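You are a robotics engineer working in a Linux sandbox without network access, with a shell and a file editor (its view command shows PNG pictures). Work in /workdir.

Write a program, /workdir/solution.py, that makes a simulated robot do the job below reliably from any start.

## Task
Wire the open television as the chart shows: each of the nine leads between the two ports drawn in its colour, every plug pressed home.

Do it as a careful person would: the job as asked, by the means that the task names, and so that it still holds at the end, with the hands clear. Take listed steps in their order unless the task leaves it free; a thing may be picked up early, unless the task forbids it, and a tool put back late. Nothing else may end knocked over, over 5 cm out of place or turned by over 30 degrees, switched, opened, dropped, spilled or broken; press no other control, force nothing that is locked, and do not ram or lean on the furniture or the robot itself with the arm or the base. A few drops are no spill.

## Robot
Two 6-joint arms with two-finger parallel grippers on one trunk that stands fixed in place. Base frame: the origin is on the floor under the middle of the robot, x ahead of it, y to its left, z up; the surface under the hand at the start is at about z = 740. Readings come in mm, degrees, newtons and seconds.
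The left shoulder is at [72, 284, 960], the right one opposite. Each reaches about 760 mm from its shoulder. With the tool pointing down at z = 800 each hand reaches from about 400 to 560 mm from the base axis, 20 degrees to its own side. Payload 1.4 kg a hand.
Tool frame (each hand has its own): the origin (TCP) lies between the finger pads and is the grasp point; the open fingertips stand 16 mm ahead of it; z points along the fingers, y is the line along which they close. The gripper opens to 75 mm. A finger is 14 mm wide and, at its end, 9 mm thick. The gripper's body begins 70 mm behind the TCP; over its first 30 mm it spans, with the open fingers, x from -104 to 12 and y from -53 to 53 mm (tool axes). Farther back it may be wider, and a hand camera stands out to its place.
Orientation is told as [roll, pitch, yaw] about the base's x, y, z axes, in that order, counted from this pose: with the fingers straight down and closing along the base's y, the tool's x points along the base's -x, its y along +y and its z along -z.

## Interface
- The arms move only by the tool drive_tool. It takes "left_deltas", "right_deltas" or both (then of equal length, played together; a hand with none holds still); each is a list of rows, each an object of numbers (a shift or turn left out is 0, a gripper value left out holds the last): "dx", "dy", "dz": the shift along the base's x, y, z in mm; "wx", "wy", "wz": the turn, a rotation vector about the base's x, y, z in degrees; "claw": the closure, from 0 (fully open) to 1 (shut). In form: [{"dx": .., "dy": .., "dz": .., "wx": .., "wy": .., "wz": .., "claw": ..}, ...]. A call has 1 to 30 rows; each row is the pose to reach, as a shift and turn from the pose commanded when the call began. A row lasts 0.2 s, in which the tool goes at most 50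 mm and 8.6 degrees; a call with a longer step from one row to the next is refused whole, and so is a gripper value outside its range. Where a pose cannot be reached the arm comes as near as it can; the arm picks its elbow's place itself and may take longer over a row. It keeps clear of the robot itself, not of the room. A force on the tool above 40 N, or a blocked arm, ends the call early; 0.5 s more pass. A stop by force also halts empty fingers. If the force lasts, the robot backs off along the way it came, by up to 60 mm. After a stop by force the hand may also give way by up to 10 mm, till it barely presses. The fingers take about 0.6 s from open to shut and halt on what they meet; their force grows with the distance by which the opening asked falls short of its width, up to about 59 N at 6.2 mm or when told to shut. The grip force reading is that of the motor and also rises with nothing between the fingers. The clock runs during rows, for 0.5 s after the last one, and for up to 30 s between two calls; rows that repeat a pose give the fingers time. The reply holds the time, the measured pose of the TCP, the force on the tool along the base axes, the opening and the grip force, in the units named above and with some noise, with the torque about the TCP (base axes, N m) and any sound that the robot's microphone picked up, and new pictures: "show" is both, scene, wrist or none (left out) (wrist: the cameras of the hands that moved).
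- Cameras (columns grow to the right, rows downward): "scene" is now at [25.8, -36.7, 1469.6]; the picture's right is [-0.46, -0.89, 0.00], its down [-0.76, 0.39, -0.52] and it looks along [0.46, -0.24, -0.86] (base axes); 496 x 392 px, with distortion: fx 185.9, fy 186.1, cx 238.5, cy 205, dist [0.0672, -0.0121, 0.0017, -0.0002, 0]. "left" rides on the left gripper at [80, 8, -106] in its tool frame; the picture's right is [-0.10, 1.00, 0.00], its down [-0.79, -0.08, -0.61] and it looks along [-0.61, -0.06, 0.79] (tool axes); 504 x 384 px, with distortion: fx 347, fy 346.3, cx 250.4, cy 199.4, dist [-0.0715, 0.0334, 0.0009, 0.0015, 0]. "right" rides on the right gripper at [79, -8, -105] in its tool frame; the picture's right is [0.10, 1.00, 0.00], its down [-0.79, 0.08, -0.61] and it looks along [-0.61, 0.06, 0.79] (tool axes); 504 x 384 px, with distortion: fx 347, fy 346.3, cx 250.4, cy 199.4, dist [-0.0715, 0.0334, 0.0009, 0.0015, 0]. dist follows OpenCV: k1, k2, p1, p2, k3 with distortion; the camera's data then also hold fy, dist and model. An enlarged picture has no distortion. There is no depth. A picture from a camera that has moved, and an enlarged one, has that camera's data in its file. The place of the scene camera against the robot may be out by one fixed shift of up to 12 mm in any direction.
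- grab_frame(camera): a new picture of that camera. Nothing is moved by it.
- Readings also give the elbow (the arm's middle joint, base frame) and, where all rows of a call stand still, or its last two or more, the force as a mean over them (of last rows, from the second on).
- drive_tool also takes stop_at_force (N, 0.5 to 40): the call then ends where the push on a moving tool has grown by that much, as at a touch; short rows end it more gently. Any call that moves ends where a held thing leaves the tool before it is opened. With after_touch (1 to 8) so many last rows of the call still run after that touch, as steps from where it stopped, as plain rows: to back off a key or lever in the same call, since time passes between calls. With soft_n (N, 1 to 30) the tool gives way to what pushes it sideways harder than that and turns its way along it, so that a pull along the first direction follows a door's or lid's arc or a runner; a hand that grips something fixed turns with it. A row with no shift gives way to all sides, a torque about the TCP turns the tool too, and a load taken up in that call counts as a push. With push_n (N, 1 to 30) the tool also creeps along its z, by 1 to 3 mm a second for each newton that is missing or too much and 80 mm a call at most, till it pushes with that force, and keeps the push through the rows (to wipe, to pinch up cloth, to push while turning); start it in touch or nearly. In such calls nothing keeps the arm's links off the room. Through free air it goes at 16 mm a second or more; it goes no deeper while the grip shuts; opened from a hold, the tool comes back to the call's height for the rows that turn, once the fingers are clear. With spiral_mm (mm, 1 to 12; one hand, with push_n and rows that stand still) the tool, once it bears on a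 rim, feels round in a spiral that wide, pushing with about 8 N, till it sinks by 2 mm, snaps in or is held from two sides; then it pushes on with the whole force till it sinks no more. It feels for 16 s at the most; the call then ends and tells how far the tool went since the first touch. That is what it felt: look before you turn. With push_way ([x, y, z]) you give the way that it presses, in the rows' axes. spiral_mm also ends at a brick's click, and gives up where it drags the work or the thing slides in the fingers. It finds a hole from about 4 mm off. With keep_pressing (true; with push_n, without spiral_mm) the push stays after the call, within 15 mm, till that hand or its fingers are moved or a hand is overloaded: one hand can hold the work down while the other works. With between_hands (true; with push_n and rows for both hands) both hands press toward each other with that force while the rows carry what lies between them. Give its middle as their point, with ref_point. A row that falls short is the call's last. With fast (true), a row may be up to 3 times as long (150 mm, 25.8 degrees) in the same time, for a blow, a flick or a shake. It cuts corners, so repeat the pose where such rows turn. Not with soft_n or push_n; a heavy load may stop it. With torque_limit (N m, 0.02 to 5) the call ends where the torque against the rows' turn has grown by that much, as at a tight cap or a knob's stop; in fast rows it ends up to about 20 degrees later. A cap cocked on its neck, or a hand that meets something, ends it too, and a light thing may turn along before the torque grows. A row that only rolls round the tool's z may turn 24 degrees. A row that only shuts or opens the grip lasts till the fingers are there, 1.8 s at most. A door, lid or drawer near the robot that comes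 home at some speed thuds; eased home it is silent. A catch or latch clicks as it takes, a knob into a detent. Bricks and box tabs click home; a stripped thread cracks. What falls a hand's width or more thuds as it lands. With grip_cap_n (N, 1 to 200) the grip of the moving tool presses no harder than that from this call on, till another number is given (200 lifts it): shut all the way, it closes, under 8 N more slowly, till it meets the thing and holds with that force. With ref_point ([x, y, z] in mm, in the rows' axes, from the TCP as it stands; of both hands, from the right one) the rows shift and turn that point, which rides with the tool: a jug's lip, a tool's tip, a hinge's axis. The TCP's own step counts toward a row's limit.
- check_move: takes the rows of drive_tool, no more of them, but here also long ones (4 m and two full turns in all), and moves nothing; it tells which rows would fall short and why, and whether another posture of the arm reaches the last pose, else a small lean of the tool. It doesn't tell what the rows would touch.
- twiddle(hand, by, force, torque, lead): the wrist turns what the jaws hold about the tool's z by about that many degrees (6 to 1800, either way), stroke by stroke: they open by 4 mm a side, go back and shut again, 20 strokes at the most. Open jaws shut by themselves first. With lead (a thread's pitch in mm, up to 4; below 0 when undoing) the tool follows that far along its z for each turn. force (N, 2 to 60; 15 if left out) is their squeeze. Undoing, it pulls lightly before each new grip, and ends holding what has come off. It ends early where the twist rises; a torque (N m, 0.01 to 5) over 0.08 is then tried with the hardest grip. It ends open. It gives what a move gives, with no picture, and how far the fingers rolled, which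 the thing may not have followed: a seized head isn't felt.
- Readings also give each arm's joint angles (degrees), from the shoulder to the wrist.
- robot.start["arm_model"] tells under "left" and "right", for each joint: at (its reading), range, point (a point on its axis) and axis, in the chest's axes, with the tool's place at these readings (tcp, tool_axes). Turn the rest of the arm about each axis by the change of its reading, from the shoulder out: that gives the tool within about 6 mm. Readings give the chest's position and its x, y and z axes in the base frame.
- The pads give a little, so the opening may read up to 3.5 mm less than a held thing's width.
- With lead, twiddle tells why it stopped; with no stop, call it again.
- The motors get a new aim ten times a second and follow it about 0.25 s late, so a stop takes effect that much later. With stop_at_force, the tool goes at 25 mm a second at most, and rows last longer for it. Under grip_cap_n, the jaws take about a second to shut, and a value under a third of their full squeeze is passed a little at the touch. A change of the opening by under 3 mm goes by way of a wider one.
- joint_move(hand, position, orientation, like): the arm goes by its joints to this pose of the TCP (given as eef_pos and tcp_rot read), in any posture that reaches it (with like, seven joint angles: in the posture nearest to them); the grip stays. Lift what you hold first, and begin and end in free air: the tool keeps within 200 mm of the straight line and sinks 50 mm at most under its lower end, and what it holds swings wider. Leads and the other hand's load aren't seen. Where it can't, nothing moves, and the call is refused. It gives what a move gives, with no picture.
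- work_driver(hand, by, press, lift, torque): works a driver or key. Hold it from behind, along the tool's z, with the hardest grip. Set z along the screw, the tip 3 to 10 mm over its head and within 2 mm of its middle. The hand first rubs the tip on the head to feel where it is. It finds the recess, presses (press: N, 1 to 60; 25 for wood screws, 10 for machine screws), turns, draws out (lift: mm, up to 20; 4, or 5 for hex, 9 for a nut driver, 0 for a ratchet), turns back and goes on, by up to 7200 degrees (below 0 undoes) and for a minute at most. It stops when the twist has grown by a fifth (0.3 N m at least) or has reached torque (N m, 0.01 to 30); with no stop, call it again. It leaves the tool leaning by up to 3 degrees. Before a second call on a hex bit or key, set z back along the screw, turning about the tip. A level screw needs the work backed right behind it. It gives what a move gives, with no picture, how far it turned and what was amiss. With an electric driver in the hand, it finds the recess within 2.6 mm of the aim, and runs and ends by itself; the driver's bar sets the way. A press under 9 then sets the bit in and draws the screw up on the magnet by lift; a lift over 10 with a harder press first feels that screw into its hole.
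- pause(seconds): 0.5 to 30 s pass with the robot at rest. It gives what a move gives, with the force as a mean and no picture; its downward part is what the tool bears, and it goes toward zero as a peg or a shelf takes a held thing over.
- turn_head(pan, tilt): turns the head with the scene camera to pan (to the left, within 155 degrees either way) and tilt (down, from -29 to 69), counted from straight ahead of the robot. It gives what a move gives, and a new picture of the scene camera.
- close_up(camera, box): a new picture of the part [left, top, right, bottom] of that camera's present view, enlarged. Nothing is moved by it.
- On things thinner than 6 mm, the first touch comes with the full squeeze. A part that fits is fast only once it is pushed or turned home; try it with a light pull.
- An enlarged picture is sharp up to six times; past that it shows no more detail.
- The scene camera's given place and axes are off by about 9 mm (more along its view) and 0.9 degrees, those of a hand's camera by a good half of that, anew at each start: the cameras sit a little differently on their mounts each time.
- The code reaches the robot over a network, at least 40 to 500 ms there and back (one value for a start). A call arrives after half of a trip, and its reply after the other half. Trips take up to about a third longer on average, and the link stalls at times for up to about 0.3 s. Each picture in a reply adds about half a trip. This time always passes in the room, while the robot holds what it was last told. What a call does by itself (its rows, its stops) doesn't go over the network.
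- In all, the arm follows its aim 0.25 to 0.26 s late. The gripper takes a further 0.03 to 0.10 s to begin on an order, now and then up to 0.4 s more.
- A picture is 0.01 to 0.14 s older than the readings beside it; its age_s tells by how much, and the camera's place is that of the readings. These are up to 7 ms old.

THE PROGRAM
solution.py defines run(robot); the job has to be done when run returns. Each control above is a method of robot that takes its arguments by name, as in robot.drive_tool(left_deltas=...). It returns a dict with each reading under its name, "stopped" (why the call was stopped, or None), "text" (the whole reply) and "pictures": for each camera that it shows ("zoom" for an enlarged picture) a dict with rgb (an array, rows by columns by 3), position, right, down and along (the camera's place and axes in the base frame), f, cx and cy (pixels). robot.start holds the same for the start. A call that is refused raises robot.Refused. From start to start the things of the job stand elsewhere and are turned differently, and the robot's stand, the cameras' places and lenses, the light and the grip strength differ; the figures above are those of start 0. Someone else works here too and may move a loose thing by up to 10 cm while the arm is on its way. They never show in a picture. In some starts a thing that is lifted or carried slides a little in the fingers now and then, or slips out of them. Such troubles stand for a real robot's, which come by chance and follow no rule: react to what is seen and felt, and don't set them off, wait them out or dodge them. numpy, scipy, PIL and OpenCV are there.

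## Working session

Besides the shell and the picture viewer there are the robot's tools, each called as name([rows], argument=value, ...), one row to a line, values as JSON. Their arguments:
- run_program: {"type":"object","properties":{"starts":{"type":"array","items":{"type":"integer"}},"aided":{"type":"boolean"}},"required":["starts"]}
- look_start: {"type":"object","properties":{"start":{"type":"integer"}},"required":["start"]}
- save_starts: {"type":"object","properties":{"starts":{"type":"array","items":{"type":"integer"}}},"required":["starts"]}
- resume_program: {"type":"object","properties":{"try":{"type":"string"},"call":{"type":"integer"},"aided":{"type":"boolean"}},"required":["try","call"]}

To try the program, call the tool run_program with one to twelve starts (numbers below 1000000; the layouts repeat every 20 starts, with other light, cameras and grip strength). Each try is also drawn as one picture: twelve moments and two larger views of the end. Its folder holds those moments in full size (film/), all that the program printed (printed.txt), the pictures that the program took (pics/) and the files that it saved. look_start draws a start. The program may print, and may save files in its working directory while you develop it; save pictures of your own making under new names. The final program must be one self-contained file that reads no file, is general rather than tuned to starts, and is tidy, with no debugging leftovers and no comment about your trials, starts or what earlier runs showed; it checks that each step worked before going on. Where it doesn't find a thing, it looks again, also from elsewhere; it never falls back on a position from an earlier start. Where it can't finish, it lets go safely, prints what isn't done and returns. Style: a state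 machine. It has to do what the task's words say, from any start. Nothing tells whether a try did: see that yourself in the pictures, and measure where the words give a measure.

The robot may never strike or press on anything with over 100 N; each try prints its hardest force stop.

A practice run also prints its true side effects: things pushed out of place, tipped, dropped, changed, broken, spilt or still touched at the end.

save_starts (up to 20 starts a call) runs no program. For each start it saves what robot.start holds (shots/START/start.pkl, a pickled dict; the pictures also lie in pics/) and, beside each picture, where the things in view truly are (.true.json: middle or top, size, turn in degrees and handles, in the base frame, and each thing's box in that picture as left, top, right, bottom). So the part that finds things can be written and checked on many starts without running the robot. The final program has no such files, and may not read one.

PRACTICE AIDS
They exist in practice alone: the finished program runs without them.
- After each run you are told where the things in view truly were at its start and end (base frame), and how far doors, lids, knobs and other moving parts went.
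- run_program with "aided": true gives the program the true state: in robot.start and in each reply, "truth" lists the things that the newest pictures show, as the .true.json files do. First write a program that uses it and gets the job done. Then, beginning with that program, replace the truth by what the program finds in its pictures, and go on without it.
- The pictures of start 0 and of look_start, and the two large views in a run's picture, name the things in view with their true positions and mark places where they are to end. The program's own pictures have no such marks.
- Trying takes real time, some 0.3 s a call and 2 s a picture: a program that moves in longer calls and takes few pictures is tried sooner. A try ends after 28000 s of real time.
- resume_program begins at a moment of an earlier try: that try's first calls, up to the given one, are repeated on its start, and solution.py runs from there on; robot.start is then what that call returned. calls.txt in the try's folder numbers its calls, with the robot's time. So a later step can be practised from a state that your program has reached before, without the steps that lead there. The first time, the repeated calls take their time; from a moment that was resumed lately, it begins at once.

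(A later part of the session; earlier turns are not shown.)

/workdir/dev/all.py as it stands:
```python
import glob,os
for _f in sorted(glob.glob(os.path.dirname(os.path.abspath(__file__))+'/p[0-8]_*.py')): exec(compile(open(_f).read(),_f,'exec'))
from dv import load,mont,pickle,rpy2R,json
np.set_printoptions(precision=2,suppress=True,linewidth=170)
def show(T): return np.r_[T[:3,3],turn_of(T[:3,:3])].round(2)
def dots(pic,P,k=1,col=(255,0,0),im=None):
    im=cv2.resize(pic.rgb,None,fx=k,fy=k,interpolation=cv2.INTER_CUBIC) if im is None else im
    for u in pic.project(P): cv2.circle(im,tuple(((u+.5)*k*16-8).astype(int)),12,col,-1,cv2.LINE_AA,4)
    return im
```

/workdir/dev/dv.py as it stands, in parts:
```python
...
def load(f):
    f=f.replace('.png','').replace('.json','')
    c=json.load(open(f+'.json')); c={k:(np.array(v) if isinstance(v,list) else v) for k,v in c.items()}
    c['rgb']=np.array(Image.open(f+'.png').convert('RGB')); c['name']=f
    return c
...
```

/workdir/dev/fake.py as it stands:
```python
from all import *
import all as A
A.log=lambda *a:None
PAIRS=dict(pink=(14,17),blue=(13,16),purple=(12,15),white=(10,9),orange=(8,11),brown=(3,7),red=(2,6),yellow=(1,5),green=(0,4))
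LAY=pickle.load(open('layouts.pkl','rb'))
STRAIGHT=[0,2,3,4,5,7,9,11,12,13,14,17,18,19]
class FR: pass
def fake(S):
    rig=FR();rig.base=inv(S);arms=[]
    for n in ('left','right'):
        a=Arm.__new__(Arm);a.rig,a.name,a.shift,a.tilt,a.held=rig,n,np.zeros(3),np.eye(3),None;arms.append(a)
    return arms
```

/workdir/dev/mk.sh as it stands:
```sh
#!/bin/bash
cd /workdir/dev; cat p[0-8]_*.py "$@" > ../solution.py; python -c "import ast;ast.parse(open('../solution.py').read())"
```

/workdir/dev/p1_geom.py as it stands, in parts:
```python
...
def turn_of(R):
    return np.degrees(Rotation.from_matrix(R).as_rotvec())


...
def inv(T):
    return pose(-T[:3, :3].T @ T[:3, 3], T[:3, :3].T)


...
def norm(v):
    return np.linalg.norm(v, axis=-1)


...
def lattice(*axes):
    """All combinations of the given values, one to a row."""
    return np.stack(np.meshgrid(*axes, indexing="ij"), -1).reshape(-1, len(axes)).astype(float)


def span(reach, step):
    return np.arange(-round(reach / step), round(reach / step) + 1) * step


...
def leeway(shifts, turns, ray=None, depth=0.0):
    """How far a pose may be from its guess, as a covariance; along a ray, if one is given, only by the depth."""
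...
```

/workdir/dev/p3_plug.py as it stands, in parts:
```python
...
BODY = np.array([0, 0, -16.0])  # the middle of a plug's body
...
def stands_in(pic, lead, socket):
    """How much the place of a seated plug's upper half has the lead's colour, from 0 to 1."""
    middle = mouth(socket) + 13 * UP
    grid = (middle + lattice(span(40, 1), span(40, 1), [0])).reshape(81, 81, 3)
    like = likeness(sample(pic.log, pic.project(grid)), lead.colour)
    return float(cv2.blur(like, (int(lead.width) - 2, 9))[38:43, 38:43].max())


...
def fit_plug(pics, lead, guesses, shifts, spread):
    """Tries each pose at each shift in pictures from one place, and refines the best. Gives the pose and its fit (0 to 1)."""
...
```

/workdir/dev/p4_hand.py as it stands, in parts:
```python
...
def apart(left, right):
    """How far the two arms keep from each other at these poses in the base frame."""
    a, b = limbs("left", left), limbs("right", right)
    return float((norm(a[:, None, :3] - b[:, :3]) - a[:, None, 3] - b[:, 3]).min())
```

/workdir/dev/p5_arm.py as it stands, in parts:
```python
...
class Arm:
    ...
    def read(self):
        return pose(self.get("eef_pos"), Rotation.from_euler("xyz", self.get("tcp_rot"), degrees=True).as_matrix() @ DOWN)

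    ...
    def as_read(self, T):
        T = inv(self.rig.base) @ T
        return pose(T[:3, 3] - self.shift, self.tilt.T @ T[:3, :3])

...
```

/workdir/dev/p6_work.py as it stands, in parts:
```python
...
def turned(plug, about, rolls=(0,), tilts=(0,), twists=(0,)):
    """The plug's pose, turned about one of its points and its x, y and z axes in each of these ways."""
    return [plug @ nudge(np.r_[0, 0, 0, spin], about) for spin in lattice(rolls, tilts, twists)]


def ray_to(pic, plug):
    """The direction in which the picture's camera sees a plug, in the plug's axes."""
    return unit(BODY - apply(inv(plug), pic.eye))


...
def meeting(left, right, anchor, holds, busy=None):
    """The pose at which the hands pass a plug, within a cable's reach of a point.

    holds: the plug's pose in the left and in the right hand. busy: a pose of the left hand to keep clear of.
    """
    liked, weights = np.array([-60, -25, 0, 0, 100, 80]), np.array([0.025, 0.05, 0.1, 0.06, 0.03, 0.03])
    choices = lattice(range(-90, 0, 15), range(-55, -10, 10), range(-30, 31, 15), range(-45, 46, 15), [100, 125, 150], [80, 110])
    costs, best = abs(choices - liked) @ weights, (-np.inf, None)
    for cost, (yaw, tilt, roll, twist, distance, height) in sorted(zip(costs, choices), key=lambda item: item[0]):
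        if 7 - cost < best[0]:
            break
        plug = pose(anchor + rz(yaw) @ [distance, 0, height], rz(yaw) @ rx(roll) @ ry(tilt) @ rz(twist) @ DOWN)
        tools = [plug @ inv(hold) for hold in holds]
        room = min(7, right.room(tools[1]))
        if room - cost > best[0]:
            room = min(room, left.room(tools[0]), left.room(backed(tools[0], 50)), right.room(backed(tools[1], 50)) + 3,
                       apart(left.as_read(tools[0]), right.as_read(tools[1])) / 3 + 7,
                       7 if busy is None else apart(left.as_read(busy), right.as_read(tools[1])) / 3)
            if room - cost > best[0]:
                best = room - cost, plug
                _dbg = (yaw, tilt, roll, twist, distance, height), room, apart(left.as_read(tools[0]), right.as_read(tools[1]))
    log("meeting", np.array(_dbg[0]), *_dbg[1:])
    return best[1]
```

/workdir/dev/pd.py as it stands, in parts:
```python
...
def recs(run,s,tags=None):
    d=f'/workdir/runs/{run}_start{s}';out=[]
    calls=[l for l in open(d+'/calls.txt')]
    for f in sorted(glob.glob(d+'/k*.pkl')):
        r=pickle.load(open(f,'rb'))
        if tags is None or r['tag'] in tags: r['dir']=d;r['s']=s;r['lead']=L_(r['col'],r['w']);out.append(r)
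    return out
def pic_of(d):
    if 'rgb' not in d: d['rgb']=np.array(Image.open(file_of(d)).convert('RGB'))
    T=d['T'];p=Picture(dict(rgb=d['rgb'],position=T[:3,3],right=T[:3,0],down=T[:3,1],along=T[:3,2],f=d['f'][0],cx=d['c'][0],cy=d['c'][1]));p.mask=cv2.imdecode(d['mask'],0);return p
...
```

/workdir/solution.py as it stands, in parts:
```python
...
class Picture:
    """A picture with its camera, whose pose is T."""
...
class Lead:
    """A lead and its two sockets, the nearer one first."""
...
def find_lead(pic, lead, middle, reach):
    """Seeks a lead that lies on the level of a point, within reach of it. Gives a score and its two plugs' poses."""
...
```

```bash
cd /workdir/dev; python - <<'E'
s=open('p6_work.py').read()
s=s.replace("""                       apart(left.as_read(tools[0]), right.as_read(tools[1])) / 3 + 7,
""","")
s=s.replace(", room, apart(left.as_read(tools[0]), right.as_read(tools[1]))",", room")
open('p6_work.py','w').write(s)
E
cat > ev2.py <<'E'
from pd import *
for s in (0,2,9,11,13,19):
    o=[]
    for d in recs('042',s,['lying','close']):
        p=pic_of(d);P0=d['P']
        if d['tag']=='lying':
            T,sh=fit_plug([p],d['lead'],turned(P0,BODY,rolls=span(6,6)),lattice(span(6,1.5),span(6,1.5),[0]),leeway((10,10,10),(3,3,3)))
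        else:
            sh_=lattice(span(5,5/13),span(5,5/13),[0])@p.T[:3,:3].T
            T,sh=fit_plug([p],d['lead'],turned(P0,np.zeros(3),span(4,10),span(8,9),span(8,20)),sh_,leeway((6,6,6),(4,6,6),ray_to(p,P0),1.0))
        D=inv(P0)@T
        o.append(f"{d['n']}{d['tag'][0]}{d['col'][:2]} {d['share']:.2f}>{sh:.2f} {norm(D[:3,3]):.1f}/{norm(turn_of(D[:3,:3])):.0f}".replace('0.','.'))
    print(s,' | '.join(o),flush=True)
E
python ev2.py
```

```text
0 13lre .99>.92 1.9/2 | 16lre .93>.89 .2/1 | 19lre .91>.87 .1/1 | 36cre .97>.93 1.8/2 | 38cre .91>.91 1.0/6 | 40cre .84>.75 1.2/2 | 42cre .78>.70 .9/5
2 13lbr 1.00>.98 .1/1 | 15lbr .81>.88 .1/1 | 18lbr .89>.75 .2/1 | 35cbr .79>.78 1.2/3 | 38cbr .93>.88 1.1/2 | 40cbr .91>.91 1.3/0 | 43cbr .92>.79 1.5/7 | 92cbr .37>.35 4.3/6 | 94cbr .28>.27 6.9/3 | 97cbr .28>.34 .6/7 | 100cbr .44>.34 2.1/2 | 113lpu 1.00>.98 .2/1 | 115lpu .69>.62 .6/1 | 118lpu .81>.73 1.3/2 | 131cpu .86>.81 .6/2 | 133cpu .93>.82 1.2/4 | 135cpu .74>.80 1.8/1 | 138cpu .89>.86 1.1/3
9 13lbl 1.00>.98 .1/0 | 15lbl 1.00>.93 .2/1 | 17lbl .96>.72 .4/3 | 29cbl .37>.42 2.5/9 | 32cbl .23>.32 2.5/2 | 45lgr 1.00>.98 .2/4 | 48lgr 1.00>.94 .3/0 | 50lgr .99>.82 .5/2 | 65cgr .41>.37 2.6/9 | 68cgr .44>.37 2.6/10 | 71cgr .33>.39 .8/3 | 74cgr .40>.35 3.7/4
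11 13lpi 1.00>.92 .2/1 | 15lpi .93>.84 .1/0 | 18lpi .92>.87 .2/1 | 32cpi .84>.85 .5/1 | 34cpi .86>.86 .8/0 | 37cpi .83>.69 1.2/4 | 39cpi .85>.78 .5/0 | 95lbl 1.00>.98 .3/3 | 97lbl .95>.86 .1/1 | 100lbl 1.00>.95 .1/1 | 115cbl .93>.93 .2/1 | 117cbl .94>.77 1.2/5 | 119cbl .92>.78 2.0/1 | 122cbl .57>.60 .8/3
13 13lbl 1.00>.99 .2/4 | 15lbl .95>.85 .2/2 | 17lbl 1.00>.93 .1/1 | 29cbl .82>.87 2.3/2 | 31cbl .86>.86 1.6/4 | 33cbl .88>.81 1.7/4 | 36cbl .92>.89 2.0/0 | 66cbl .70>.77 2.6/3 | 69cbl .69>.81 2.7/5 | 71cbl .67>.78 1.6/4 | 73cbl .90>.71 1.6/3 | 102lgr 1.00>.96 .2/1 | 104lgr .94>.84 .0/2 | 106lgr .97>.93 .0/0 | 121cgr .75>.77 1.1/2 | 123cgr .69>.63 2.1/6 | 125cgr .63>.65 1.6/6 | 127cgr .63>.82 2.0/3 | 154cgr .76>.77 1.5/5 | 156cgr .85>.83 .5/1 | 158cgr .68>.70 2.1/4 | 160cgr .82>.82 .5/1
19 13lbr .99>.96 .6/0 | 15lbr .97>.93 .1/1 | 17lbr .94>.87 .2/1 | 34cbr .78>.73 2.0/4 | 36cbr .67>.72 1.4/8 | 38cbr .58>.68 3.6/13 | 41cbr .62>.74 3.9/13 | 92cbr .38>.43 1.4/8 | 95cbr .32>.39 2.5/11 | 98cbr .40>.40 .7/11 | 101cbr .18>.54 6.0/9 | 115lpu .98>.93 .1/1 | 118lpu .98>.85 .6/2 | 120lpu .97>.80 .4/2 | 133cpu .54>.44 1.2/10 | 135cpu .33>.41 4.4/5 | 138cpu .03>.17 3.4/8
```

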